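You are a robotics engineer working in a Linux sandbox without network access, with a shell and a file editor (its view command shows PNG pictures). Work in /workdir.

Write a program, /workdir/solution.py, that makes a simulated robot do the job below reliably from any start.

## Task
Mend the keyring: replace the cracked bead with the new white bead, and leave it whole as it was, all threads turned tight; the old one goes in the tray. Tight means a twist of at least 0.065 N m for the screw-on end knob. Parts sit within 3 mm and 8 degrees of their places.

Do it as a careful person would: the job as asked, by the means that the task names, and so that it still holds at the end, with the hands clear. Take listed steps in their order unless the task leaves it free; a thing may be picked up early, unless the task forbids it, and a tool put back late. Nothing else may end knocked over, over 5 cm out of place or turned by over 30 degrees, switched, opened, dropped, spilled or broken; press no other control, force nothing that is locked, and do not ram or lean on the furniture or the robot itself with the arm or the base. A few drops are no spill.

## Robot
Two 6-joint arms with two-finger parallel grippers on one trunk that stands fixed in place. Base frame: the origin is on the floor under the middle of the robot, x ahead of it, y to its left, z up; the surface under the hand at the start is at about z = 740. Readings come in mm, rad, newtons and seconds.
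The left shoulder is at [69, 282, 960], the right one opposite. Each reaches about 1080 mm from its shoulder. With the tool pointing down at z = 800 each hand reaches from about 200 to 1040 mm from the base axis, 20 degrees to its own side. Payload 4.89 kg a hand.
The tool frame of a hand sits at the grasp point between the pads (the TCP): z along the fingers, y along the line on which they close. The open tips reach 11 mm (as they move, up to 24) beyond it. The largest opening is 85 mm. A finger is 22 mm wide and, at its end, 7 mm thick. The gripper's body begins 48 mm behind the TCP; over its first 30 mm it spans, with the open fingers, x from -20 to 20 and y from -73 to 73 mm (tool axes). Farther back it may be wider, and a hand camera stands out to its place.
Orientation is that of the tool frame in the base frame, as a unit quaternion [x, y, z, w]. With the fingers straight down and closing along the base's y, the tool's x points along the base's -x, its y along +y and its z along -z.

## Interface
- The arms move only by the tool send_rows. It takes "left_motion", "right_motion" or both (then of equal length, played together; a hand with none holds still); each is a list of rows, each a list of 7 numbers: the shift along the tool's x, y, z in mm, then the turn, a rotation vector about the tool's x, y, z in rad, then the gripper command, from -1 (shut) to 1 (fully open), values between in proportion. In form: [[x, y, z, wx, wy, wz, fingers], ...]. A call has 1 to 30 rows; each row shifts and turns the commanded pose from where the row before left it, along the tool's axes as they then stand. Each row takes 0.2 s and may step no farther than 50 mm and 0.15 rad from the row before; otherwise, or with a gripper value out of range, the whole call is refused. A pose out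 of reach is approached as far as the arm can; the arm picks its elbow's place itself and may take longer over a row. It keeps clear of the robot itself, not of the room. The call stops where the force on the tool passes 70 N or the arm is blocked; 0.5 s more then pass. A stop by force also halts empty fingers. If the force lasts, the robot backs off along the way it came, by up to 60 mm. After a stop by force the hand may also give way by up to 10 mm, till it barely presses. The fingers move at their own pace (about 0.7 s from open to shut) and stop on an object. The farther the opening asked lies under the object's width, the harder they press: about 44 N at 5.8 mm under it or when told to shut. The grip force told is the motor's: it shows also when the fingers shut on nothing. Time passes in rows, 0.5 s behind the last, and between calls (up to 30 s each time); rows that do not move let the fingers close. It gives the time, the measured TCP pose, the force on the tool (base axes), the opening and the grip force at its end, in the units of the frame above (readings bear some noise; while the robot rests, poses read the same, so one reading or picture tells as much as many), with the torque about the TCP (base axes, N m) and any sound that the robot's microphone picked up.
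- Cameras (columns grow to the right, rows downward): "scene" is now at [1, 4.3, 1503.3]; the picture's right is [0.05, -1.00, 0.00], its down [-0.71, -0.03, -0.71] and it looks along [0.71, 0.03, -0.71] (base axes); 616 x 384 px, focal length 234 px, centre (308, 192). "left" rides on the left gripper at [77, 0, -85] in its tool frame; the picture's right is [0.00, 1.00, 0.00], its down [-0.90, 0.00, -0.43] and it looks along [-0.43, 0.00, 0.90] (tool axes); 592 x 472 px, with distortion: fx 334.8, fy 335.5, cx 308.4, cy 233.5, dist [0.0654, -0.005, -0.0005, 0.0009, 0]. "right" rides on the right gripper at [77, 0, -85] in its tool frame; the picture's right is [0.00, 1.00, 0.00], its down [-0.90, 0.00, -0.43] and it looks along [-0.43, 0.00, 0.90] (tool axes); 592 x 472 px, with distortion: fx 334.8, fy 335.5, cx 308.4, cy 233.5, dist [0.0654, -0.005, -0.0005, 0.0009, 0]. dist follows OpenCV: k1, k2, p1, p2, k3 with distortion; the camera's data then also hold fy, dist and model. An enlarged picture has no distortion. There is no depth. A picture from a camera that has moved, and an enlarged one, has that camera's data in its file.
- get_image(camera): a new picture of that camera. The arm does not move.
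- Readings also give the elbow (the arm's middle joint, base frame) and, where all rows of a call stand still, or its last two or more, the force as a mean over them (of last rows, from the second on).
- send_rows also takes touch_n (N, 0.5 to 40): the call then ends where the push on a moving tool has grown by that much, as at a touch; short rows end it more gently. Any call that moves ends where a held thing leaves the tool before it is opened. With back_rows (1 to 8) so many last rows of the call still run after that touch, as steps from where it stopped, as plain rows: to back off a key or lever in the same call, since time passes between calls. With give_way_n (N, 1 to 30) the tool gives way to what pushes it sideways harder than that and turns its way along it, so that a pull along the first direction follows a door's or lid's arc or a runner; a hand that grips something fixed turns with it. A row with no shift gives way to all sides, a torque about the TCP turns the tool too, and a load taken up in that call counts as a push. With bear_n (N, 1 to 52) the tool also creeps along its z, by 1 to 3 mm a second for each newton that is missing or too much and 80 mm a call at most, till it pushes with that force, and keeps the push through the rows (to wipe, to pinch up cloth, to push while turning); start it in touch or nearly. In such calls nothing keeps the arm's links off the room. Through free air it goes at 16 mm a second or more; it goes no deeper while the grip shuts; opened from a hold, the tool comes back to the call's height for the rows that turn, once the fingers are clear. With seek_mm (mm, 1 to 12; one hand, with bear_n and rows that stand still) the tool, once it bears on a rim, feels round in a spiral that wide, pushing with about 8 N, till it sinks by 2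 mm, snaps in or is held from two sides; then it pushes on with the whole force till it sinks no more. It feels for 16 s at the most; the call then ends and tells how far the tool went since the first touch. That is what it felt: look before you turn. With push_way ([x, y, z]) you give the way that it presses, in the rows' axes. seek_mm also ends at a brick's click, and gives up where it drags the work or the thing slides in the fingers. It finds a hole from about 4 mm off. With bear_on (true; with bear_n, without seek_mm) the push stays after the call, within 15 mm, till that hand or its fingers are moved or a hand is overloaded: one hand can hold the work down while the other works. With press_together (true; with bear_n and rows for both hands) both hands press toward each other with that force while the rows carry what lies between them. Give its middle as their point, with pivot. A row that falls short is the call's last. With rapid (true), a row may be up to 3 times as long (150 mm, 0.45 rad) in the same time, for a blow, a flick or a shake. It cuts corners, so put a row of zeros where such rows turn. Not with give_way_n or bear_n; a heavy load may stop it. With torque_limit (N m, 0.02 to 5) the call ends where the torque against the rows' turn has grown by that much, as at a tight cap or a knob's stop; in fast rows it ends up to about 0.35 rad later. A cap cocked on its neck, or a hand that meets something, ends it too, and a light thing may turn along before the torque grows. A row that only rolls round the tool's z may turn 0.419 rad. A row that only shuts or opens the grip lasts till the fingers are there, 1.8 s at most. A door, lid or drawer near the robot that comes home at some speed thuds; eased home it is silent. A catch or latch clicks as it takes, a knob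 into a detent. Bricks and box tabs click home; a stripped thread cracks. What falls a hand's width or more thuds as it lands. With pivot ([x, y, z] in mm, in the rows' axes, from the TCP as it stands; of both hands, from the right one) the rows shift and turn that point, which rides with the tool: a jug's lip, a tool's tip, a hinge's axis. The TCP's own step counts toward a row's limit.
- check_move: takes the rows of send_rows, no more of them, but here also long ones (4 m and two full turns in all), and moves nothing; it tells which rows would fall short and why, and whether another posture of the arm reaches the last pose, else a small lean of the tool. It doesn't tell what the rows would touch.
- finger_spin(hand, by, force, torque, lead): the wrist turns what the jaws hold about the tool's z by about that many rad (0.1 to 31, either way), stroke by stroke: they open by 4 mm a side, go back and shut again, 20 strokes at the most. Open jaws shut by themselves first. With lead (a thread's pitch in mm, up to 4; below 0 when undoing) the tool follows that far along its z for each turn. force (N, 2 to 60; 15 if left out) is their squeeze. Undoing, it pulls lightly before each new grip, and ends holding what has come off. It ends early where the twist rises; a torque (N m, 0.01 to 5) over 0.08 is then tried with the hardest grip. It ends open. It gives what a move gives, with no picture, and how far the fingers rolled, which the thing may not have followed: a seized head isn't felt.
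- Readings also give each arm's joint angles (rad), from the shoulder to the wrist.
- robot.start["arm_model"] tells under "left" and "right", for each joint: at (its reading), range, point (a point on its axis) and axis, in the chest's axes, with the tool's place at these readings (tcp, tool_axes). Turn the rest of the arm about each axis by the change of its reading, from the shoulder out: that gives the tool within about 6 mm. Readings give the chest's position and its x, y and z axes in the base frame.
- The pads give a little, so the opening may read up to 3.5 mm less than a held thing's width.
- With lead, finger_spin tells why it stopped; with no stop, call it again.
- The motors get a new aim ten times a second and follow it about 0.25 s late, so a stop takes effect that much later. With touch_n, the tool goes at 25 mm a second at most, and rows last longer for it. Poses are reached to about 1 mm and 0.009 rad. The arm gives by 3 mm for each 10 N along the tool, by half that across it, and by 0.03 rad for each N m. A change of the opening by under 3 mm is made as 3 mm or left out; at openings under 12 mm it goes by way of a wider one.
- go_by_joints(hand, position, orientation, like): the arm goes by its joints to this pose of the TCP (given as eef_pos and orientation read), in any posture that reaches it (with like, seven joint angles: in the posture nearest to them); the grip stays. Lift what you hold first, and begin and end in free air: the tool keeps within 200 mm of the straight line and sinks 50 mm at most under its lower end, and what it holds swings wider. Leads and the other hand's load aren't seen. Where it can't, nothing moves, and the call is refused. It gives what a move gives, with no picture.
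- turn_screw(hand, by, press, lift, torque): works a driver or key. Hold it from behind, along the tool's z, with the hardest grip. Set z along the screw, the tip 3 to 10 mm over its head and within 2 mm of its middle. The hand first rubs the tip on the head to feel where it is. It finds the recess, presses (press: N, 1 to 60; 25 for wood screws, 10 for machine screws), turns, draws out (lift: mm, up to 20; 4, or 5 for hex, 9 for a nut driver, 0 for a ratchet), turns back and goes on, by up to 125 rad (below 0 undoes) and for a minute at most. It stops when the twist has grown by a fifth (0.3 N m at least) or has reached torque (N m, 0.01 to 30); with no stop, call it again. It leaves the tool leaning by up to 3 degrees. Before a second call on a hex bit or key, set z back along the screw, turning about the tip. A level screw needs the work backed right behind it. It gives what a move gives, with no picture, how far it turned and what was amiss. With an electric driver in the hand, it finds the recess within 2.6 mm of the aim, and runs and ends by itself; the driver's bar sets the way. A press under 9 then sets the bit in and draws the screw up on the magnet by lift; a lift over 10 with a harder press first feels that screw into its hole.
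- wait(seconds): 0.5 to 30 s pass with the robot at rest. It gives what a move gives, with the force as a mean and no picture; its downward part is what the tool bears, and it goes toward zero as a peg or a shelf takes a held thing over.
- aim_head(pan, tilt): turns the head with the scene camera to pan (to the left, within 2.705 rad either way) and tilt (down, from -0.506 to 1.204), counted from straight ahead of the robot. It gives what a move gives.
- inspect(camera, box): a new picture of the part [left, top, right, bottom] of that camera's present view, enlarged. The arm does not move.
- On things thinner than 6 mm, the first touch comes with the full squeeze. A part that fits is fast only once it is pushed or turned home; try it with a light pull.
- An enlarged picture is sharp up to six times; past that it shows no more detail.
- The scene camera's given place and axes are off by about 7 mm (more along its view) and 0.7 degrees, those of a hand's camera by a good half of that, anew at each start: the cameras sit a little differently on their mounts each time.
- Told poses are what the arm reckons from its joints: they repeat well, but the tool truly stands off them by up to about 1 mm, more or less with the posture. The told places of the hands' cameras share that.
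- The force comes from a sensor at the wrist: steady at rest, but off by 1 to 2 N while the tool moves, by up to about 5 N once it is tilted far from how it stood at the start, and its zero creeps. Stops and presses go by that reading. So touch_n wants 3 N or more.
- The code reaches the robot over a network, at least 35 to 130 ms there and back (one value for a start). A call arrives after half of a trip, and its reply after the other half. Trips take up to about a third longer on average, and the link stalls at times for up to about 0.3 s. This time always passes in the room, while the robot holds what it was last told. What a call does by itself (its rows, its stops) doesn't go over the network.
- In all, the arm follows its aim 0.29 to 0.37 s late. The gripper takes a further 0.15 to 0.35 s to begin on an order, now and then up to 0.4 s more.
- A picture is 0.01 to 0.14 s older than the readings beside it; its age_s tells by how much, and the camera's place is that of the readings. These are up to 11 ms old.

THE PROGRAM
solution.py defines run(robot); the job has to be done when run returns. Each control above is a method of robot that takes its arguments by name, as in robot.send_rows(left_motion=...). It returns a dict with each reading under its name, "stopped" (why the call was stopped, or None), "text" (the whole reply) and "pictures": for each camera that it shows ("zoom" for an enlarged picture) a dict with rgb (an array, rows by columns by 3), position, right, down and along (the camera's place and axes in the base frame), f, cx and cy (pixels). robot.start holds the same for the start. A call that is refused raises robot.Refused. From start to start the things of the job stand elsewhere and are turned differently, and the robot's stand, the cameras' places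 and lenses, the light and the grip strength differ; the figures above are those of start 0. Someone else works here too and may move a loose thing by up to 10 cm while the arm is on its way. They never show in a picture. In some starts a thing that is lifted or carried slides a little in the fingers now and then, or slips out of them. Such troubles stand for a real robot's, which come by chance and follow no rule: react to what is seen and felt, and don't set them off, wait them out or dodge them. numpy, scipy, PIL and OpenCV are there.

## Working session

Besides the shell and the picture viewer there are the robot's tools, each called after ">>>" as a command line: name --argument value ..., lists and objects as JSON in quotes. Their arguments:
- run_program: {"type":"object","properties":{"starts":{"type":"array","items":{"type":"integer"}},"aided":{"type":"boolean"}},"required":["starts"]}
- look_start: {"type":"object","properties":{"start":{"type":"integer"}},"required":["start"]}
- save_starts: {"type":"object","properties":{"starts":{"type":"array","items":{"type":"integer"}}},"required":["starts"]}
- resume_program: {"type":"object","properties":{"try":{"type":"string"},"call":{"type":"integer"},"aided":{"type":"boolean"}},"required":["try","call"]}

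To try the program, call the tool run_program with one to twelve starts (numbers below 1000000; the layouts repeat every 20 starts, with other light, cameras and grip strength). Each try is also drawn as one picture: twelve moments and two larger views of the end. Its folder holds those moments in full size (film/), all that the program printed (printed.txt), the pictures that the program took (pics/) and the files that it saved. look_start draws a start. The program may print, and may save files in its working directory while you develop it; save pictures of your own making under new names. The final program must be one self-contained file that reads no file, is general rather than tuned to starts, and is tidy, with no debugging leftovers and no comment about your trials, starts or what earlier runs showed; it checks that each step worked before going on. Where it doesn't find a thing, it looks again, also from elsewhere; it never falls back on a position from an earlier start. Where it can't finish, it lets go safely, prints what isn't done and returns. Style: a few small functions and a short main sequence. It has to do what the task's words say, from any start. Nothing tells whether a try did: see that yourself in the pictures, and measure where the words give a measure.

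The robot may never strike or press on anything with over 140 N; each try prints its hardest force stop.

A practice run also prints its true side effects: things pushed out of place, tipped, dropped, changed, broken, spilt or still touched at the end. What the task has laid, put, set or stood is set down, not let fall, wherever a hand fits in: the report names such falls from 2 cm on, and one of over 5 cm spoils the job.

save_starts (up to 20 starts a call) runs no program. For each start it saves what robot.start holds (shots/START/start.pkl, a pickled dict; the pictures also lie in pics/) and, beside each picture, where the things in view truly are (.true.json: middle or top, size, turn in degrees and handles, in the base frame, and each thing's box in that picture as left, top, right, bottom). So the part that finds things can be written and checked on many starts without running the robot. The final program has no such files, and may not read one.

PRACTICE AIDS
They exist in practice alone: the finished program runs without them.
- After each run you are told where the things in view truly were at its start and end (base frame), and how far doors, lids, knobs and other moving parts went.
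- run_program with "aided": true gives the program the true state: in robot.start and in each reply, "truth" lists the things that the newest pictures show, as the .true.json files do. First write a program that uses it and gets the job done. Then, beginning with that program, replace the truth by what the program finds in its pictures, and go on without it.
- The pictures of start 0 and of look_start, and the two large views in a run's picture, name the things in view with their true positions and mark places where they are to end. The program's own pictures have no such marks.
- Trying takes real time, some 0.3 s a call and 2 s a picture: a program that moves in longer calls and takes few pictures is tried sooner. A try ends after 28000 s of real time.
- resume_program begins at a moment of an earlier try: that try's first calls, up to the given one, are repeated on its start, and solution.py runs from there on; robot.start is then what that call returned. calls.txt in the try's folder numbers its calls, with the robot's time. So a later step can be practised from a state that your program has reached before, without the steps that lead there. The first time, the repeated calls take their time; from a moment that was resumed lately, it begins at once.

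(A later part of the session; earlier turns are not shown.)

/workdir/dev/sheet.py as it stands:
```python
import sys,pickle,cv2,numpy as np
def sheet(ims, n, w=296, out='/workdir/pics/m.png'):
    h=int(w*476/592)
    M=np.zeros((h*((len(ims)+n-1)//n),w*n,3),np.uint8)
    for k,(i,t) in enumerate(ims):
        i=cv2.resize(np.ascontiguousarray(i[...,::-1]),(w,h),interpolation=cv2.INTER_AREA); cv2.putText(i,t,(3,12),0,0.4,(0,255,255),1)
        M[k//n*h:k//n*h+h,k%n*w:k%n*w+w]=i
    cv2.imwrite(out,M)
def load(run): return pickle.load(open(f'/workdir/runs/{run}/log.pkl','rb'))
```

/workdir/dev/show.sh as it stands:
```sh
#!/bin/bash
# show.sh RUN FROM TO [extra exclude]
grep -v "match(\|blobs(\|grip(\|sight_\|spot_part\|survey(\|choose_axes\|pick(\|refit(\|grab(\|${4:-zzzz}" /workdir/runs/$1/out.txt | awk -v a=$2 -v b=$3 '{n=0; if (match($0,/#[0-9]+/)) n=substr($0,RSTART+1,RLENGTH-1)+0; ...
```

>>> run_program --starts '[300,301,302,303,304,305,306,307,308,309,310,311]' --aided true

```text
start 300: the program ran to its end; ended at 713 s after 451 calls; force stops 0; side effects: none; picture: runs/028_start300/film.png
truly, at the start (base frame, mm): keyring bar middle [752.0, 2.0, 805.0], turned 0.0 degrees; large blue bicone middle [752.0, 2.0, 792.0], turned 0.0 degrees; gold rondelle middle [752.0, 2.0, 805.0], turned 0.0 degrees; white bead middle [647.0, -73.0, 756.0], turned -19.0 degrees; gold rondelle middle [752.0, 2.0, 830.0], turned 0.0 degrees; large blue bicone middle [752.0, 2.0, 843.0], turned 0.0 degrees; screw-on end knob middle [752.0, 2.0, 858.0], turned 0.0 degrees; cracked bead middle [752.0, 2.0, 817.0], turned 0.0 degrees; tray top [902.0, -3.0, 752.0], turned 0.0 degrees; keyring leaflet middle [698.0, 271.0, 873.0], turned 1.0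 degrees; green bead middle [602.0, -58.0, 756.0], turned 0.0 degrees; yellow bead middle [577.0, -3.0, 756.0], turned 0.0 degrees; slotted keyring holder middle [752.0, 2.0, 764.0], turned 0.0 degrees; mending board middle [752.0, -38.0, 747.0], turned 0.0 degrees
truly, at the end (base frame, mm): keyring bar middle [751.0, 2.0, 805.0], turned -1.0 degrees; large blue bicone middle [751.0, 3.0, 792.0], turned 0.0 degrees; gold rondelle middle [751.0, 3.0, 805.0], turned -1.0 degrees; white bead middle [751.0, 3.0, 817.0], turned -25.0 degrees; gold rondelle middle [751.0, 2.0, 830.0], turned -24.0 degrees; large blue bicone middle [751.0, 2.0, 843.0], turned 0.0 degrees; screw-on end knob middle [751.0, 2.0, 858.0], turned 95.0 degrees; cracked bead middle [900.0, -3.0, 760.0], turned 38.0 degrees; tray top [902.0, -3.0, 752.0], turned 0.0 degrees; green bead middle [602.0, -58.0, 756.0], turned 0.0 degrees; yellow bead middle [577.0, -3.0, 756.0], turned 0.0 degrees; slotted keyring holder middle [752.0, 2.0, 764.0], turned 0.0 degrees; mending board middle [752.0, -38.0, 747.0], turned 0.0 degrees; tray middle [902.0, -3.0, 758.0], turned 0.0 degrees; keyring leaflet middle [698.0, 271.0, 873.0], turned 1.0 degrees
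The call 134 None ['heard: thud']
The slip rondelle down 80
Trying again: inj.
The slip rondelle down 23
Trying again: inj.
The slip rondelle down 41
Trying again: inj.
The keyring is mended and the cracked bead is in the tray.

start 301: the program ran to its end; ended at 714 s after 458 calls; force stops 0; side effects: none; picture: runs/028_start301/film.png
truly, at the start (base frame, mm): keyring bar middle [802.0, 52.0, 805.0], turned 0.0 degrees; large blue bicone middle [802.0, 52.0, 792.0], turned 0.0 degrees; gold rondelle middle [802.0, 52.0, 805.0], turned 0.0 degrees; white bead middle [710.0, 4.0, 756.0], turned 135.0 degrees; gold rondelle middle [802.0, 52.0, 830.0], turned 0.0 degrees; large blue bicone middle [802.0, 52.0, 843.0], turned 0.0 degrees; screw-on end knob middle [802.0, 52.0, 858.0], turned 0.0 degrees; cracked bead middle [802.0, 52.0, 817.0], turned 0.0 degrees; tray top [952.0, 47.0, 752.0], turned 0.0 degrees; keyring leaflet middle [827.0, 298.0, 873.0], turned 4.0 degrees; green bead middle [652.0, -8.0, 756.0], turned 0.0 degrees; yellow bead middle [627.0, 47.0, 756.0], turned 0.0 degrees; mending board middle [802.0, 12.0, 747.0], turned 0.0 degrees; slotted keyring holder middle [802.0, 52.0, 764.0], turned 0.0 degrees
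truly, at the end (base frame, mm): keyring bar middle [801.0, 52.0, 805.0], turned -2.0 degrees; large blue bicone middle [801.0, 52.0, 792.0], turned -2.0 degrees; gold rondelle middle [801.0, 52.0, 805.0], turned -2.0 degrees; white bead middle [800.0, 52.0, 817.0], turned -157.0 degrees; gold rondelle middle [800.0, 52.0, 830.0], turned -1.0 degrees; large blue bicone middle [800.0, 52.0, 843.0], turned -1.0 degrees; screw-on end knob middle [800.0, 52.0, 858.0], turned 93.0 degrees; cracked bead middle [951.0, 49.0, 760.0], turned 58.0 degrees; tray top [952.0, 47.0, 752.0], turned 0.0 degrees; green bead middle [652.0, -8.0, 756.0], turned 0.0 degrees; yellow bead middle [627.0, 47.0, 756.0], turned 0.0 degrees; slotted keyring holder middle [802.0, 52.0, 764.0], turned 0.0 degrees; mending board middle [802.0, 12.0, 747.0], turned 0.0 degrees; tray middle [952.0, 47.0, 758.0], turned 0.0 degrees; keyring leaflet middle [827.0, 298.0, 873.0], turned 4.0 degrees
The slip end knob down 49
Trying again: inj.
The slip cracked bead down 22
Trying again: inj.
The call 233 None ['heard: thud']
The slip white bead up 124
Trying again: inj.
The keyring is mended and the cracked bead is in the tray.

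start 302: the program ran to its end; ended at 669 s after 430 calls; force stops 0; side effects: none; picture: runs/028_start302/film.png
truly, at the start (base frame, mm): keyring bar middle [752.0, 2.0, 805.0], turned 0.0 degrees; large blue bicone middle [752.0, 2.0, 792.0], turned 0.0 degrees; gold rondelle middle [752.0, 2.0, 805.0], turned 0.0 degrees; white bead middle [561.0, -51.0, 756.0], turned -37.0 degrees; large blue bicone middle [752.0, 2.0, 843.0], turned 0.0 degrees; screw-on end knob middle [752.0, 2.0, 858.0], turned 0.0 degrees; cracked bead middle [752.0, 2.0, 817.0], turned 0.0 degrees; tray top [902.0, -3.0, 752.0], turned 0.0 degrees; green bead middle [602.0, -58.0, 756.0], turned 0.0 degrees; yellow bead middle [577.0, -3.0, 756.0], turned 0.0 degrees; keyring leaflet middle [796.0, 269.0, 873.0], turned 7.0 degrees; mending board middle [752.0, -38.0, 747.0], turned 0.0 degrees; slotted keyring holder middle [752.0, 2.0, 764.0], turned 0.0 degrees
truly, at the end (base frame, mm): keyring bar middle [751.0, 2.0, 805.0], turned 0.0 degrees; large blue bicone middle [751.0, 2.0, 792.0], turned 0.0 degrees; gold rondelle middle [751.0, 2.0, 805.0], turned 0.0 degrees; white bead middle [751.0, 2.0, 817.0], turned -39.0 degrees; gold rondelle middle [750.0, 2.0, 830.0], turned 0.0 degrees; large blue bicone middle [750.0, 2.0, 843.0], turned 0.0 degrees; screw-on end knob middle [751.0, 2.0, 858.0], turned 106.0 degrees; cracked bead middle [900.0, -5.0, 760.0], turned 39.0 degrees; tray top [902.0, -3.0, 752.0], turned 0.0 degrees; green bead middle [602.0, -58.0, 756.0], turned 0.0 degrees; yellow bead middle [577.0, -3.0, 756.0], turned 0.0 degrees; slotted keyring holder middle [752.0, 2.0, 764.0], turned 0.0 degrees; mending board middle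 [752.0, -38.0, 747.0], turned 0.0 degrees; tray middle [902.0, -3.0, 758.0], turned 0.0 degrees; keyring leaflet middle [796.0, 269.0, 873.0], turned 7.0 degrees
The slip end knob down 94
Trying again: inj.
The slip end knob down 77
Trying again: inj.
The slip end knob down 22
Trying again: inj.
Trying again: the end knob has moved.
The keyring is mended and the cracked bead is in the tray.

start 303: the program ran to its end; ended at 791 s after 468 calls; force stops 0; side effects: none; picture: runs/028_start303/film.png
truly, at the start (base frame, mm): keyring bar middle [752.0, 2.0, 805.0], turned 0.0 degrees; large blue bicone middle [752.0, 2.0, 792.0], turned 0.0 degrees; gold rondelle middle [752.0, 2.0, 805.0], turned 0.0 degrees; white bead middle [627.0, -3.0, 756.0], turned 0.0 degrees; gold rondelle middle [752.0, 2.0, 830.0], turned 0.0 degrees; large blue bicone middle [752.0, 2.0, 843.0], turned 0.0 degrees; screw-on end knob middle [752.0, 2.0, 858.0], turned 0.0 degrees; cracked bead middle [752.0, 2.0, 817.0], turned 0.0 degrees; tray top [902.0, -3.0, 752.0], turned 0.0 degrees; keyring leaflet middle [694.0, 265.0, 873.0], turned 13.0 degrees; yellow bead middle [577.0, -3.0, 756.0], turned 0.0 degrees; slotted keyring holder middle [752.0, 2.0, 764.0], turned 0.0 degrees; green bead middle [602.0, -58.0, 756.0], turned 0.0 degrees
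truly, at the end (base frame, mm): keyring bar middle [752.0, 2.0, 805.0], turned 2.0 degrees; large blue bicone middle [752.0, 2.0, 792.0], turned 1.0 degrees; gold rondelle middle [752.0, 2.0, 805.0], turned 1.0 degrees; white bead middle [751.0, 2.0, 817.0], turned -1.0 degrees; gold rondelle middle [752.0, 3.0, 830.0], turned 2.0 degrees; large blue bicone middle [751.0, 3.0, 843.0], turned -112.0 degrees; screw-on end knob middle [752.0, 2.0, 858.0], turned 104.0 degrees; cracked bead middle [907.0, 12.0, 761.0], turned -53.0 degrees; tray top [902.0, -3.0, 752.0], turned 0.0 degrees; green bead middle [602.0, -58.0, 756.0], turned 0.0 degrees; yellow bead middle [577.0, -3.0, 756.0], turned 0.0 degrees; slotted keyring holder middle [752.0, 2.0, 764.0], turned 0.0 degrees; mending board middle [752.0, -38.0, 747.0], turned 0.0 degrees; tray middle [902.0, -3.0, 758.0], turned 0.0 degrees; keyring leaflet middle [694.0, 265.0, 873.0], turned 13.0 degrees
The slip cracked bead down 44
Trying again: inj.
The slip bicone up 83
Trying again: inj.
The slip bicone up 33
Trying again: inj.
The keyring is mended and the cracked bead is in the tray.

start 304: the program ran to its end; ended at 574 s after 386 calls; force stops 0; side effects: none; picture: runs/028_start304/film.png
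truly, at the start (base frame, mm): white bead middle [703.0, -52.0, 756.0], turned -115.0 degrees; tray top [952.0, 47.0, 752.0], turned 0.0 degrees; keyring leaflet middle [750.0, 287.0, 873.0], turned -3.0 degrees; yellow bead middle [627.0, 47.0, 756.0], turned 0.0 degrees; green bead middle [652.0, -8.0, 756.0], turned 0.0 degrees; slotted keyring holder middle [802.0, 52.0, 764.0], turned 0.0 degrees; mending board middle [802.0, 12.0, 747.0], turned 0.0 degrees
truly, at the end (base frame, mm): keyring bar middle [802.0, 52.0, 805.0], turned 1.0 degrees; large blue bicone middle [802.0, 52.0, 792.0], turned 1.0 degrees; white bead middle [801.0, 51.0, 817.0], turned -113.0 degrees; gold rondelle middle [872.0, -51.0, 752.0], turned -22.0 degrees; large blue bicone middle [730.0, -1.0, 757.0], turned 160.0 degrees; screw-on end knob middle [777.0, -49.0, 755.0], turned -139.0 degrees; cracked bead middle [954.0, 49.0, 760.0], turned 41.0 degrees; tray top [952.0, 47.0, 752.0], turned 0.0 degrees; green bead middle [652.0, -8.0, 756.0], turned 0.0 degrees; yellow bead middle [627.0, 47.0, 756.0], turned 0.0 degrees; slotted keyring holder middle [802.0, 52.0, 764.0], turned 0.0 degrees; mending board middle [802.0, 12.0, 747.0], turned 0.0 degrees; keyring leaflet middle [750.0, 287.0, 873.0], turned -3.0 degrees; tray middle [952.0, 47.0, 758.0], turned 0.0 degrees
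The call 115 None ['heard: thud']
The slip bicone down 127
Trying again: inj.
Trying again: the rondelle has moved.
Trying again: the rondelle is not between the fingers.
Trying again: the rondelle is not between the fingers.
Trying again: the rondelle is not between the fingers.
The job stops, as the rondelle is not between the fingers. Not done: put on the rondelle, put on the bicone, put on the end knob,

start 305: the program ran to its end; ended at 765 s after 498 calls; force stops 0; side effects: none; picture: runs/028_start305/film.png
truly, at the start (base frame, mm): keyring bar middle [802.0, 52.0, 805.0], turned 0.0 degrees; large blue bicone middle [802.0, 52.0, 792.0], turned 0.0 degrees; gold rondelle middle [802.0, 52.0, 805.0], turned 0.0 degrees; white bead middle [598.0, 3.0, 756.0], turned -59.0 degrees; gold rondelle middle [802.0, 52.0, 830.0], turned 0.0 degrees; large blue bicone middle [802.0, 52.0, 843.0], turned 0.0 degrees; screw-on end knob middle [802.0, 52.0, 858.0], turned 0.0 degrees; cracked bead middle [802.0, 52.0, 817.0], turned 0.0 degrees; tray top [952.0, 47.0, 752.0], turned 0.0 degrees; keyring leaflet middle [729.0, 315.0, 873.0], turned -3.0 degrees; green bead middle [652.0, -8.0, 756.0], turned 0.0 degrees; yellow bead middle [627.0, 47.0, 756.0], turned 0.0 degrees; slotted keyring holder middle [802.0, 52.0, 764.0], turned 0.0 degrees; mending board middle [802.0, 12.0, 747.0], turned 0.0 degrees
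truly, at the end (base frame, mm): keyring bar middle [802.0, 52.0, 805.0], turned 0.0 degrees; large blue bicone middle [802.0, 52.0, 792.0], turned 0.0 degrees; gold rondelle middle [802.0, 52.0, 805.0], turned 0.0 degrees; white bead middle [802.0, 52.0, 817.0], turned 67.0 degrees; gold rondelle middle [802.0, 52.0, 830.0], turned 19.0 degrees; large blue bicone middle [802.0, 52.0, 843.0], turned 9.0 degrees; screw-on end knob middle [802.0, 52.0, 858.0], turned 97.0 degrees; cracked bead middle [956.0, 45.0, 760.0], turned 18.0 degrees; tray top [952.0, 47.0, 752.0], turned 0.0 degrees; green bead middle [652.0, -8.0, 756.0], turned 0.0 degrees; yellow bead middle [626.0, 47.0, 756.0], turned 0.0 degrees; slotted keyring holder middle [802.0, 52.0, 764.0], turned 0.0 degrees; mending board middle [802.0, 12.0, 747.0], turned 0.0 degrees; tray middle [952.0, 47.0, 758.0], turned 0.0 degrees; keyring leaflet middle [729.0, 315.0, 873.0], turned -3.0 degrees
The slip rondelle down 22
Trying again: inj.
The slip rondelle down 64
Trying again: inj.
The slip white bead up 32
Trying again: inj.
Trying again: the bicone has moved.
The keyring is mended and the cracked bead is in the tray.

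start 306: the program ran to its end; ended at 752 s after 490 calls; force stops 0; side effects: none; picture: runs/028_start306/film.png
truly, at the start (base frame, mm): keyring bar middle [852.0, 52.0, 805.0], turned 0.0 degrees; large blue bicone middle [852.0, 52.0, 792.0], turned 0.0 degrees; gold rondelle middle [852.0, 52.0, 805.0], turned 0.0 degrees; white bead middle [743.0, -26.0, 756.0], turned -47.0 degrees; gold rondelle middle [852.0, 52.0, 830.0], turned 0.0 degrees; large blue bicone middle [852.0, 52.0, 843.0], turned 0.0 degrees; screw-on end knob middle [852.0, 52.0, 858.0], turned 0.0 degrees; cracked bead middle [852.0, 52.0, 817.0], turned 0.0 degrees; tray top [1002.0, 47.0, 752.0], turned 0.0 degrees; keyring leaflet middle [892.0, 288.0, 873.0], turned 5.0 degrees; yellow bead middle [677.0, 47.0, 756.0], turned 0.0 degrees; green bead middle [702.0, -8.0, 756.0], turned 0.0 degrees
truly, at the end (base frame, mm): keyring bar middle [853.0, 52.0, 805.0], turned 1.0 degrees; large blue bicone middle [853.0, 53.0, 792.0], turned 1.0 degrees; gold rondelle middle [853.0, 53.0, 805.0], turned 0.0 degrees; white bead middle [853.0, 53.0, 817.0], turned -48.0 degrees; gold rondelle middle [853.0, 53.0, 830.0], turned -2.0 degrees; large blue bicone middle [853.0, 53.0, 843.0], turned 92.0 degrees; screw-on end knob middle [853.0, 52.0, 858.0], turned 138.0 degrees; cracked bead middle [1010.0, 51.0, 760.0], turned 29.0 degrees; tray top [1002.0, 47.0, 752.0], turned 0.0 degrees; yellow bead middle [677.0, 47.0, 756.0], turned 0.0 degrees; slotted keyring holder middle [852.0, 52.0, 764.0], turned 0.0 degrees; green bead middle [702.0, -8.0, 756.0], turned 0.0 degrees; keyring leaflet middle [885.0, 304.0, 873.0], turned 1.0 degrees; mending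 board middle [852.0, 12.0, 747.0], turned 0.0 degrees; tray middle [1002.0, 47.0, 758.0], turned 0.0 degrees
The slip bicone up 74
Trying again: inj.
The slip end knob up 84
Trying again: inj.
The slip end knob up 57
Trying again: inj.
The keyring is mended and the cracked bead is in the tray.

start 307: the program ran to its end; ended at 740 s after 450 calls; force stops 0; side effects: none; picture: runs/028_start307/film.png
truly, at the start (base frame, mm): keyring bar middle [752.0, 2.0, 805.0], turned 0.0 degrees; large blue bicone middle [752.0, 2.0, 792.0], turned 0.0 degrees; gold rondelle middle [752.0, 2.0, 805.0], turned 0.0 degrees; white bead middle [594.0, -92.0, 756.0], turned -7.0 degrees; gold rondelle middle [752.0, 2.0, 830.0], turned 0.0 degrees; large blue bicone middle [752.0, 2.0, 843.0], turned 0.0 degrees; screw-on end knob middle [752.0, 2.0, 858.0], turned 0.0 degrees; cracked bead middle [752.0, 2.0, 817.0], turned 0.0 degrees; tray top [902.0, -3.0, 752.0], turned 0.0 degrees; keyring leaflet middle [660.0, 235.0, 873.0], turned 1.0 degrees; green bead middle [602.0, -58.0, 756.0], turned 0.0 degrees; mending board middle [752.0, -38.0, 747.0], turned 0.0 degrees; slotted keyring holder middle [752.0, 2.0, 764.0], turned 0.0 degrees; yellow bead middle [577.0, -3.0, 756.0], turned 0.0 degrees; tray middle [902.0, -3.0, 758.0], turned 0.0 degrees
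truly, at the end (base frame, mm): keyring bar middle [753.0, 2.0, 805.0], turned 0.0 degrees; large blue bicone middle [753.0, 2.0, 792.0], turned 0.0 degrees; gold rondelle middle [753.0, 1.0, 805.0], turned 0.0 degrees; white bead middle [753.0, 2.0, 817.0], turned -3.0 degrees; gold rondelle middle [753.0, 1.0, 830.0], turned 22.0 degrees; large blue bicone middle [753.0, 2.0, 843.0], turned 11.0 degrees; screw-on end knob middle [753.0, 2.0, 858.0], turned 174.0 degrees; cracked bead middle [899.0, -6.0, 760.0], turned 16.0 degrees; tray top [902.0, -3.0, 752.0], turned 0.0 degrees; green bead middle [602.0, -58.0, 756.0], turned 0.0 degrees; yellow bead middle [577.0, -3.0, 756.0], turned 0.0 degrees; slotted keyring holder middle [752.0, 2.0, 764.0], turned 0.0 degrees; mending board middle [752.0, -38.0, 747.0], turned 0.0 degrees; keyring leaflet middle [660.0, 235.0, 873.0], turned 1.0 degrees; tray middle [902.0, -3.0, 758.0], turned 0.0 degrees
The slip end knob down 106
Trying again: inj.
Trying again: the end knob is not between the fingers.
Trying again: the end knob has moved.
The call 177 None ['heard: thud']
The slip bicone down 98
Trying again: inj.
The slip rondelle down 107
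Trying again: inj.
The keyring is mended and the cracked bead is in the tray.

start 308: the program ran to its end; ended at 554 s after 355 calls; force stops 0; side effects: bc cracked was dropped, not set down; picture: runs/028_start308/film.png
truly, at the start (base frame, mm): keyring bar middle [752.0, 2.0, 805.0], turned 0.0 degrees; large blue bicone middle [752.0, 2.0, 792.0], turned 0.0 degrees; gold rondelle middle [752.0, 2.0, 805.0], turned 0.0 degrees; white bead middle [661.0, -93.0, 756.0], turned -138.0 degrees; gold rondelle middle [752.0, 2.0, 830.0], turned 0.0 degrees; large blue bicone middle [752.0, 2.0, 843.0], turned 0.0 degrees; screw-on end knob middle [752.0, 2.0, 858.0], turned 0.0 degrees; cracked bead middle [752.0, 2.0, 817.0], turned 0.0 degrees; tray top [902.0, -3.0, 752.0], turned 0.0 degrees; keyring leaflet middle [825.0, 234.0, 873.0], turned -2.0 degrees; green bead middle [602.0, -58.0, 756.0], turned 0.0 degrees; yellow bead middle [577.0, -3.0, 756.0], turned 0.0 degrees; slotted keyring holder middle [752.0, 2.0, 764.0], turned 0.0 degrees; mending board middle [752.0, -38.0, 747.0], turned 0.0 degrees
truly, at the end (base frame, mm): keyring bar middle [751.0, 2.0, 805.0], turned 2.0 degrees; large blue bicone middle [752.0, 2.0, 792.0], turned 2.0 degrees; gold rondelle middle [752.0, 2.0, 805.0], turned 2.0 degrees; white bead middle [752.0, 2.0, 817.0], turned -149.0 degrees; gold rondelle middle [751.0, 2.0, 830.0], turned 6.0 degrees; large blue bicone middle [663.0, -96.0, 756.0], turned -13.0 degrees; screw-on end knob middle [718.0, -98.0, 755.0], turned -138.0 degrees; cracked bead middle [921.0, 22.0, 760.0], turned -116.0 degrees; tray top [902.0, -3.0, 752.0], turned 0.0 degrees; green bead middle [602.0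, -58.0, 756.0], turned 0.0 degrees; yellow bead middle [577.0, -3.0, 756.0], turned 0.0 degrees; slotted keyring holder middle [752.0, 2.0, 764.0], turned 0.0 degrees; mending board middle [752.0, -38.0, 747.0], turned 0.0 degrees; tray middle [902.0, -3.0, 758.0], turned 0.0 degrees; keyring leaflet middle [825.0, 234.0, 873.0], turned -2.0 degrees
The call 170 None ['heard: thud']
The slip cracked bead down 106
Trying again: inj.
Trying again: the white bead has moved.
The call 265 None ['heard: thud']
The slip bicone up 112
Trying again: inj.
Trying again: the bicone is not between the fingers.
Trying again: the bicone is not between the fingers.
Trying again: the bicone is not between the fingers.
The job stops, as the bicone is not between the fingers. Not done: put on the bicone, put on the end knob, tighten the end knob.

start 309: the program ran to its end; ended at 692 s after 425 calls; force stops 0; side effects: none; picture: runs/028_start309/film.png
truly, at the start (base frame, mm): keyring bar middle [752.0, 2.0, 805.0], turned 0.0 degrees; large blue bicone middle [752.0, 2.0, 792.0], turned 0.0 degrees; gold rondelle middle [752.0, 2.0, 805.0], turned 0.0 degrees; white bead middle [559.0, -71.0, 756.0], turned 79.0 degrees; gold rondelle middle [752.0, 2.0, 830.0], turned 0.0 degrees; large blue bicone middle [752.0, 2.0, 843.0], turned 0.0 degrees; screw-on end knob middle [752.0, 2.0, 858.0], turned 0.0 degrees; cracked bead middle [752.0, 2.0, 817.0], turned 0.0 degrees; tray top [902.0, -3.0, 752.0], turned 0.0 degrees; keyring leaflet middle [663.0, 249.0, 873.0], turned 6.0 degrees; green bead middle [602.0, -58.0, 756.0], turned 0.0 degrees; mending board middle [752.0, -38.0, 747.0], turned 0.0 degrees; slotted keyring holder middle [752.0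, 2.0, 764.0], turned 0.0 degrees; yellow bead middle [577.0, -3.0, 756.0], turned 0.0 degrees
truly, at the end (base frame, mm): keyring bar middle [751.0, 2.0, 805.0], turned -1.0 degrees; large blue bicone middle [751.0, 2.0, 792.0], turned -1.0 degrees; gold rondelle middle [751.0, 2.0, 805.0], turned -1.0 degrees; white bead middle [751.0, 1.0, 817.0], turned 76.0 degrees; gold rondelle middle [750.0, 2.0, 830.0], turned -1.0 degrees; large blue bicone middle [751.0, 2.0, 843.0], turned -1.0 degrees; screw-on end knob middle [751.0, 2.0, 858.0], turned -20.0 degrees; cracked bead middle [918.0, -1.0, 761.0], turned 108.0 degrees; tray top [902.0, -3.0, 752.0], turned 0.0 degrees; green bead middle [602.0, -58.0, 756.0], turned 0.0 degrees; yellow bead middle [577.0, -3.0, 756.0], turned 0.0 degrees; slotted keyring holder middle [752.0, 2.0, 764.0], turned 0.0 degrees; mending board middle [752.0, -38.0, 747.0], turned 0.0 degrees; keyring leaflet middle [663.0, 249.0, 873.0], turned 6.0 degrees; tray middle [902.0, -3.0, 758.0], turned 0.0 degrees
The call 98 None ['heard: thud']
The slip end knob down 100
Trying again: inj.
The slip end knob down 67
Trying again: inj.
The slip cracked bead down 77
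Trying again: inj.
The keyring is mended and the cracked bead is in the tray.

start 310: the program ran to its end; ended at 772 s after 486 calls; force stops 0; side effects: none; picture: runs/028_start310/film.png
truly, at the start (base frame, mm): keyring bar middle [802.0, 52.0, 805.0], turned 0.0 degrees; large blue bicone middle [802.0, 52.0, 792.0], turned 0.0 degrees; gold rondelle middle [802.0, 52.0, 805.0], turned 0.0 degrees; white bead middle [697.0, 10.0, 756.0], turned -175.0 degrees; gold rondelle middle [802.0, 52.0, 830.0], turned 0.0 degrees; large blue bicone middle [802.0, 52.0, 843.0], turned 0.0 degrees; screw-on end knob middle [802.0, 52.0, 858.0], turned 0.0 degrees; cracked bead middle [802.0, 52.0, 817.0], turned 0.0 degrees; tray top [952.0, 47.0, 752.0], turned 0.0 degrees; keyring leaflet middle [727.0, 312.0, 873.0], turned -5.0 degrees; green bead middle [652.0, -8.0, 756.0], turned 0.0 degrees; yellow bead middle [627.0, 47.0, 756.0], turned 0.0 degrees
truly, at the end (base frame, mm): keyring bar middle [801.0, 52.0, 805.0], turned 1.0 degrees; large blue bicone middle [801.0, 53.0, 792.0], turned 1.0 degrees; gold rondelle middle [801.0, 52.0, 805.0], turned 1.0 degrees; white bead middle [801.0, 52.0, 817.0], turned -23.0 degrees; gold rondelle middle [801.0, 53.0, 830.0], turned 4.0 degrees; large blue bicone middle [801.0, 52.0, 843.0], turned -22.0 degrees; screw-on end knob middle [801.0, 52.0, 858.0], turned 102.0 degrees; cracked bead middle [954.0, 47.0, 760.0], turned 26.0 degrees; tray top [952.0, 47.0, 752.0], turned 0.0 degrees; green bead middle [652.0, -8.0, 756.0], turned 0.0 degrees; yellow bead middle [627.0, 47.0, 756.0], turned 0.0 degrees; slotted keyring holder middle [802.0, 52.0, 764.0], turned 0.0 degrees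; mending board middle [802.0, 12.0, 747.0], turned 0.0 degrees; keyring leaflet middle [727.0, 312.0, 873.0], turned -5.0 degrees; tray middle [952.0, 47.0, 758.0], turned 0.0 degrees
The slip white bead up 37
Trying again: inj.
Trying again: the white bead has moved.
The slip white bead up 67
Trying again: inj.
The slip bicone up 44
Trying again: inj.
The keyring is mended and the cracked bead is in the tray.

start 311: the program ran to its end; ended at 685 s after 444 calls; force stops 0; side effects: none; picture: runs/028_start311/film.png
truly, at the start (base frame, mm): keyring bar middle [752.0, 2.0, 805.0], turned 0.0 degrees; large blue bicone middle [752.0, 2.0, 792.0], turned 0.0 degrees; gold rondelle middle [752.0, 2.0, 805.0], turned 0.0 degrees; white bead middle [650.0, -92.0, 756.0], turned -119.0 degrees; gold rondelle middle [752.0, 2.0, 830.0], turned 0.0 degrees; large blue bicone middle [752.0, 2.0, 843.0], turned 0.0 degrees; screw-on end knob middle [752.0, 2.0, 858.0], turned 0.0 degrees; cracked bead middle [752.0, 2.0, 817.0], turned 0.0 degrees; tray top [902.0, -3.0, 752.0], turned 0.0 degrees; keyring leaflet middle [635.0, 239.0, 873.0], turned 1.0 degrees; yellow bead middle [577.0, -3.0, 756.0], turned 0.0 degrees; green bead middle [602.0, -58.0, 756.0], turned 0.0 degrees; slotted keyring holder middle [752.0, 2.0, 764.0], turned 0.0 degrees; mending board middle [752.0, -38.0, 747.0], turned 0.0 degrees
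truly, at the end (base frame, mm): keyring bar middle [752.0, 2.0, 805.0], turned -1.0 degrees; large blue bicone middle [752.0, 2.0, 792.0], turned -1.0 degrees; gold rondelle middle [752.0, 2.0, 805.0], turned -1.0 degrees; white bead middle [752.0, 2.0, 817.0], turned -118.0 degrees; gold rondelle middle [751.0, 2.0, 830.0], turned -27.0 degrees; large blue bicone middle [751.0, 2.0, 843.0], turned 8.0 degrees; screw-on end knob middle [752.0, 2.0, 858.0], turned 96.0 degrees; cracked bead middle [901.0, -4.0, 760.0], turned 41.0 degrees; tray top [902.0, -3.0, 752.0], turned 0.0 degrees; green bead middle [602.0, -58.0, 756.0], turned 0.0 degrees; yellow bead middle [577.0, -3.0, 756.0], turned 0.0 degrees; slotted keyring holder middle [752.0, 2.0, 764.0], turned 0.0 degrees; mending board middle [752.0, -38.0, 747.0], turned 0.0 degrees; keyring leaflet middle [635.0, 239.0, 873.0], turned 1.0 degrees; tray middle [902.0, -3.0, 758.0], turned 0.0 degrees
The call 98 None ['heard: thud']
The slip end knob down 118
Trying again: inj.
The slip bicone down 22
Trying again: inj.
The call 171 None ['heard: thud']
The slip bicone down 125
Trying again: inj.
Trying again: the rondelle has moved.
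The keyring is mended and the cracked bead is in the tray.
```

```bash
cd /workdir; dev/show.sh 028_start304 290 345 "other_places\|patches" | cut -c1-170; echo; for s in 307 309 306; do grep "tighten()" runs/028_start$s/out.txt | cut -c1-60; grep "stroke(" runs/028_start$s/out.txt | tail -3 | sed 's/pos.*TRUE/TRUE/'; done
```

```text
 check_grasp(white bead) -> [-0.17 0.77 0. ] t=448.5 #291 pos [801.1 52. 906.8] gap 17.6 TRUE [802.0, 52.0, 890.0] yaw -113.0 tilt 1
 feel_down(877.80) -> False t=455.3 #293 pos [800.8 51.6 878.1] F [-0.3, -0.3, 0.0]
 feel_down(828.80) -> True t=460.9 #295 pos [800.4 51.5 834.3] F [-0.3, 0.5, 0.6]
 lower([801.14 52.33 817.5 ]) -> -0.50 t=460.9 #295 pos [800.4 51.5 834.3] gap 17.6 
 thread(white bead) -> None t=462.6 #296 pos [800.4 51.6 834.3] gap 29.9 TRUE [801.0, 51.0, 817.0] yaw -113.0 tilt 0
 hover(rondelle,[ 0. 0. 20.7],[33]) -> <-0.00,0.00> t=468.1 #303 pos [823.3 -70.4 905.7] gap 29.9 
 identify(rondelle,[823.1 -69.66 752. ]) -> [823.66 -69.26 752. ] t=468.1 #305 pos [823.3 -70.4 905.7] gap 29.9 TRUE [824.0, -70.0, 752.0] yaw 2.0 tilt 0
 hover(rondelle,[ 0. 0. 20.7],[33],.) -> <-0.00,0.00> t=469.8 #307 pos [824.2 -70.1 905.6] gap 29.9 TRUE [824.0, -70.0, 752.0] yaw 2.0 tilt 0
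 examine(rondelle) -> ! t=475.0 #310 pos [824. -69.9 799.6] gap 29.9 
Trying again: the rondelle has moved.
 hover(rondelle,[ 0. 0. 20.7],[33]) -> <-0.00,0.00> t=480.8 #315 pos [823.9 -69.5 905.8] gap 29.9 
 identify(rondelle,[823.66 -69.26 752. ]) -> None t=480.8 #317 pos [823.9 -69.5 905.8] gap 29.9 
 identify(rondelle,[873.97 -51.94 752. ]) -> [872.38 -50.79 752. ] t=480.8 #318 pos [823.9 -69.5 905.8] gap 29.9 TRUE [873.0, -51.0, 752.0] yaw -7.0 tilt 0
 hover(rondelle,[ 0. 0. 20.7],[33],.) -> <-0.00,0.00> t=482.9 #320 pos [872.9 -50.8 905.6] gap 29.9 TRUE [873.0, -51.0, 752.0] yaw -7.0 tilt 0
 examine(rondelle) -> (0,0) t=488.2 #323 pos [873.2 -51.2 800. ] gap 29.9 TRUE [873.0, -51.0, 752.0] yaw -7.0 tilt 0
 feel_down(764.70) -> True t=491.5 #325 pos [872.6 -51.4 777.6] F [0.6, -0.6, 0.5]
 close_on(rondelle,[872.4 -50.85 752. ],<-0.00,0.00>) -> ! t=495.9 #328 pos [872.6 -51.1 779.7] gap 9.9 TRUE [873.0, -51.0, 752.0] yaw -9.0 tilt 0
Trying again: the rondelle is not between the fingers.
 hover(rondelle,[ 0. 0. 20.7],[33]) -> <-0.00,0.00> t=503.3 #334 pos [872. -50.3 906.1] gap 29.9 
 identify(rondelle,[872.4 -50.85 752. ]) -> [872.36 -51.16 752. ] t=503.3 #336 pos [872. -50.3 906.1] gap 29.9 TRUE [873.0, -51.0, 752.0] yaw -9.0 tilt 0
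 hover(rondelle,[ 0. 0. 20.7],[33],.) -> <-0.00,0.00> t=505.0 #338 pos [872.2 -50.3 905.9] gap 29.9 TRUE [873.0, -51.0, 752.0] yaw -9.0 tilt 0
 examine(rondelle) -> (0,0) t=510.4 #341 pos [872.8 -50.7 800.6] gap 29.9 TRUE [873.0, -51.0, 752.0] yaw -9.0 tilt 0
 feel_down(764.70) -> True t=513.5 #343 pos [872.5 -51. 777.4] F [-0.8, -0.4, 1.2]

tighten() -> None t=735.2 #447 pos [750.8   1.3 905.8] res [
 stroke(-2.80,2.80,-0.45) -> 5.06 t=702.5 #432 M [-0.09, 0.08, -0.06] TRUE [751.0, 3.0, 859.0] yaw -87.0 tilt 1
 stroke(-1.10,1.10,0) -> 1.88 t=719.4 #437 M [-0.04, 0.08, -0.02] TRUE [752.0, 0.0, 858.0] yaw 180.0 tilt 1
 stroke(-1.10,1.10,0) -> 0.41 t=728.2 #442 M [0.05, 0.12, -0.01] TRUE [751.0, 2.0, 858.0] yaw 173.0 tilt 1
tighten() -> None t=687.5 #422 pos [751.1   1.8 906.6] res [
 stroke(-2.80,2.80,-0.45) -> 4.66 t=658.7 #407 M [0.04, -0.06, -0.06] TRUE [750.0, 2.0, 858.0] yaw 65.0 tilt 0
 stroke(-1.10,1.10,0) -> 1.27 t=672.3 #412 M [0.13, 0.04, 0.0] TRUE [750.0, 2.0, 858.0] yaw -8.0 tilt 0
 stroke(-1.10,1.10,0) -> 0.22 t=680.4 #417 M [0.07, 0.0, 0.02] TRUE [750.0, 2.0, 858.0] yaw -20.0 tilt 1
tighten() -> None t=747.9 #487 pos [853.6  53.4 905.9] res [
 stroke(-2.80,2.80,-0.45) -> 5.44 t=720.7 #472 M [0.0, -0.11, -0.05] TRUE [853.0, 53.0, 858.0] yaw -165.0 tilt 0
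 stroke(-1.10,1.10,0) -> 0.96 t=733.4 #477 M [-0.05, -0.1, 0.04] TRUE [853.0, 53.0, 858.0] yaw 152.0 tilt 0
 stroke(-1.10,1.10,0) -> 0.36 t=741.8 #482 M [-0.02, -0.09, 0.05] TRUE [853.0, 52.0, 858.0] yaw 138.0 tilt 0
```

```bash
cd /workdir; dev/show.sh 028_start308 265 305 "other_places\|patches" | cut -c1-170; cat dev/pp.py
```

```text
 hover(bicone,[ 0. 0. 17.7],[33]) -> <-0.00,0.00> t=415.8 #272 pos [678.6 -41.7 906. ] gap 30.1 TRUE [751.0, 2.0, 792.0] yaw 2.0 tilt 0
 identify(bicone,[679.13 -41.79 757.6 ]) -> None t=415.8 #274 pos [678.6 -41.7 906. ] gap 30.1 TRUE [751.0, 2.0, 792.0] yaw 2.0 tilt 0
 identify(bicone,[662.79 -95.93 757.6 ]) -> [663.25 -94.78 757.6 ] t=415.8 #275 pos [678.6 -41.7 906. ] gap 30.1 TRUE [751.0, 2.0, 792.0] yaw 2.0 tilt 0
 hover(bicone,[ 0. 0. 17.7],[33],.) -> <-0.00,0.00> t=418.5 #277 pos [662.4 -94.8 905.7] gap 30.1 TRUE [664.0, -95.0, 756.0] yaw 0.0 tilt 55
 examine(bicone) -> (1.00,-1.83) t=423.7 #280 pos [663.1 -94.7 804.8] gap 30.1 TRUE [664.0, -95.0, 756.0] yaw 0.0 tilt 55
 hover(bicone,[-2.5 0. 20.7],[22],.) -> <-1.50,0.00> t=429.3 #283 pos [662.4 -92.4 906. ] gap 30.1 TRUE [664.0, -95.0, 756.0] yaw 0.0 tilt 55
 feel_down(765.30) -> True t=437.5 #285 pos [663.5 -92.2 774.8] F [1.2, 0.1, 0.0]
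 close_on(bicone,[663.09 -95.18 757.6 ],<-1.50,0.00>) -> ! t=441.7 #288 pos [662.6 -92.5 783.3] gap 14.3 TRUE [663.0, -96.0, 756.0] yaw -12.0 tilt 54
 stand_up(bicone,1.00,-1.83,.) -> ! t=441.7 #288 pos [662.6 -92.5 783.3] gap 14.3 TRUE [663.0, -96.0, 756.0] yaw -12.0 tilt 54
Trying again: the bicone is not between the fingers.
 hover(bicone,[ 0. 0. 17.7],[33]) -> <-0.00,0.00> t=450.9 #294 pos [662.3 -95.2 906.8] gap 30.1 TRUE [664.0, -96.0, 756.0] yaw -12.0 tilt 55
 identify(bicone,[663.09 -95.18 757.6 ]) -> [663.22 -95.31 757.6 ] t=450.9 #296 pos [662.3 -95.2 906.8] gap 30.1 TRUE [664.0, -96.0, 756.0] yaw -12.0 tilt 55
 hover(bicone,[ 0. 0. 17.7],[33],.) -> <-0.00,0.00> t=452.8 #298 pos [662.5 -95.1 907.1] gap 30.1 TRUE [664.0, -96.0, 756.0] yaw -12.0 tilt 55
 examine(bicone) -> (1.00,-2.09) t=457.9 #301 pos [662.6 -95.1 806.9] gap 30.1 TRUE [664.0, -96.0, 756.0] yaw -12.0 tilt 55
 hover(bicone,[-2.5 0. 20.7],[22],.) -> <-1.50,0.00> t=463.4 #304 pos [661.6 -93.4 907.4] gap 30.1 TRUE [664.0, -96.0, 756.0] yaw -12.0 tilt 55
import sys,glob; sys.path.insert(0,'/workdir/dev')
from sheet import *
run,a,b=sys.argv[1],int(sys.argv[2]),int(sys.argv[3])
files=sorted(glob.glob(f'/workdir/runs/{run}/pics/*_zoom.png'), key=lambda f:int(f.split('/')[-1].split('_')[0]))
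print(len(files))
sheet([(cv2.imread(f)[...,::-1],f"{i+a} {f.split('/')[-1][:4]}") for i,f in enumerate(files[a:b])],int(sys.argv[4]) if len(sys.argv)>4 else 6,int(sys.argv[5]) if len(sys.argv)>5 else 220)
```

```bash
cd /workdir; cat > dev/pn.py <<'E'
import sys,glob,pickle; sys.path.insert(0,'/workdir/dev')
from sheet import *
items=[]
for spec in sys.argv[3:]:
    run,ns=spec.split(':')
    files=sorted(glob.glob(f'/workdir/runs/{run}/pics/*_zoom.png'), key=lambda f:int(f.split('/')[-1].split('_')[0]))
    log=pickle.load(open(f'/workdir/runs/{run}/log.pkl','rb'))
    for n in ns.split(','):
        i=[e['n'] for e in log].index(int(n))
        items.append((cv2.imread(files[i])[...,::-1],f"{run[-3:]} #{n}"))
sheet(items,int(sys.argv[1]),int(sys.argv[2]))
E
python dev/pn.py 3 470 028_start304:316,335,323 028_start308:273,295,280; grep "grip(" runs/028_start308/out.txt | awk '/#28[5-9]/' | cut -c1-150; grep "end knob" runs/028_start307/out.txt | grep "close_on\|examine\|thread" | sed 's/pos.*gap/gap/; s/tip.*TRUE/TRUE/' | cut -c1-150;  grep "end knob" runs/028_start309/out.txt | grep "close_on\|thread" | sed 's/pos.*gap/gap/; s/tip.*TRUE/TRUE/' | cut -c1-150
```

```text
     grip(21) -> None t=440.0 #287 gap 20.8 F [0.7, -0.2, -0.4] M [0.03, 0.09, 0.01]
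     grip(12.50) -> None t=441.7 #288 gap 14.3 F [0.2, -0.7, 3.3] M [0.04, 0.09, 0.02]
 grip(30) -> None t=443.5 #289 gap 30.1 F [0.8, 0.1, 0.2] M [-0.02, 0.11, 0.02]
   examine(end knob) -> (1.57,-2.09) t=193.3 #112 gap 30.0 TRUE [661.0, -83.0, 755.0] yaw 150.0 tilt 90
     close_on(end knob,[661.  -83.4 753.9],<-1.50,0.00>) -> ! t=211.3 #120 gap 9.5 TRUE [662.0, -83.0, 755.0] yaw 174.0 tilt 87
   examine(end knob) -> ! t=228.4 #133 gap 29.7 TRUE [687.0, -157.0, 755.0] yaw -64.0 tilt 0
   examine(end knob) -> (0,0) t=243.9 #146 gap 29.7 TRUE [687.0, -157.0, 755.0] yaw -64.0 tilt 0
    close_on(end knob,[ 686.54 -156.53  753.9 ],<1.50,0.00>) -> None t=254.1 #151 gap 14.0 TRUE [686.0, -157.0, 755.0] yaw -65.0 tilt 0
  examine(end knob) -> (0,0) t=589.5 #380 gap 30.5 TRUE [726.0, -100.0, 755.0] yaw -64.0 tilt 0
   close_on(end knob,[725.93 -99.66 753.9 ],<-0.00,0.00>) -> None t=599.0 #385 gap 14.0 TRUE [726.0, -100.0, 755.0] yaw -65.0 tilt 2
   match(TIP_SHAPES,[750.78   1.68 857.4 ],4) -> (0.82,[347.87 233.84]) t=603.0 #388 OFF 0.2 IN thread:end knob/sight_tip
   match(KNOB_SHAPES,[750.33   2.04 886.3 ],7) -> (0.64,[341.66 240.13]) t=603.0 #389 OFF 1.1 IN thread:end knob/check_grasp:end knob
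 thread(end knob) -> None t=611.6 #392 gap 30.0 TRUE [751.0, 2.0, 861.0] yaw -66.0 tilt 0
     close_on(end knob,[ 715.22 -141.66  755.  ],<-1.05,0.20>) -> None t=210.1 #121 gap 13.6 TRUE [715.0, -142.0, 755.0] yaw -151.0 tilt 90
    close_on(end knob,[ 721.81 -105.28  755.  ],<-0.00,0.00>) -> None t=254.4 #146 gap 13.6 TRUE [722.0, -105.0, 755.0] yaw 114.0 tilt 0
    close_on(end knob,[ 725.57 -103.35  755.  ],<-0.00,0.00>) -> None t=287.8 #172 gap 14.0 TRUE [725.0, -104.0, 755.0] yaw 96.0 tilt 0
   close_on(end knob,[ 727.   -101.72  755.  ],<-0.00,0.00>) -> None t=552.0 #360 gap 14.0 TRUE [727.0, -102.0, 755.0] yaw 97.0 tilt 0
   match(TIP_SHAPES,[751.1    2.22 858.5 ],4) -> (0.86,[310.52 230.08]) t=556.8 #363 OFF 0.1 IN thread:end knob/sight_tip
   match(KNOB_SHAPES,[750.6    0.74 888.3 ],7) -> (0.69,[311.15 239.03]) t=556.8 #364 OFF 0.4 IN thread:end knob/check_grasp:end knob
 thread(end knob) -> None t=566.0 #367 gap 30.0 TRUE [749.0, 2.0, 861.0] yaw 97.0 tilt 1
```

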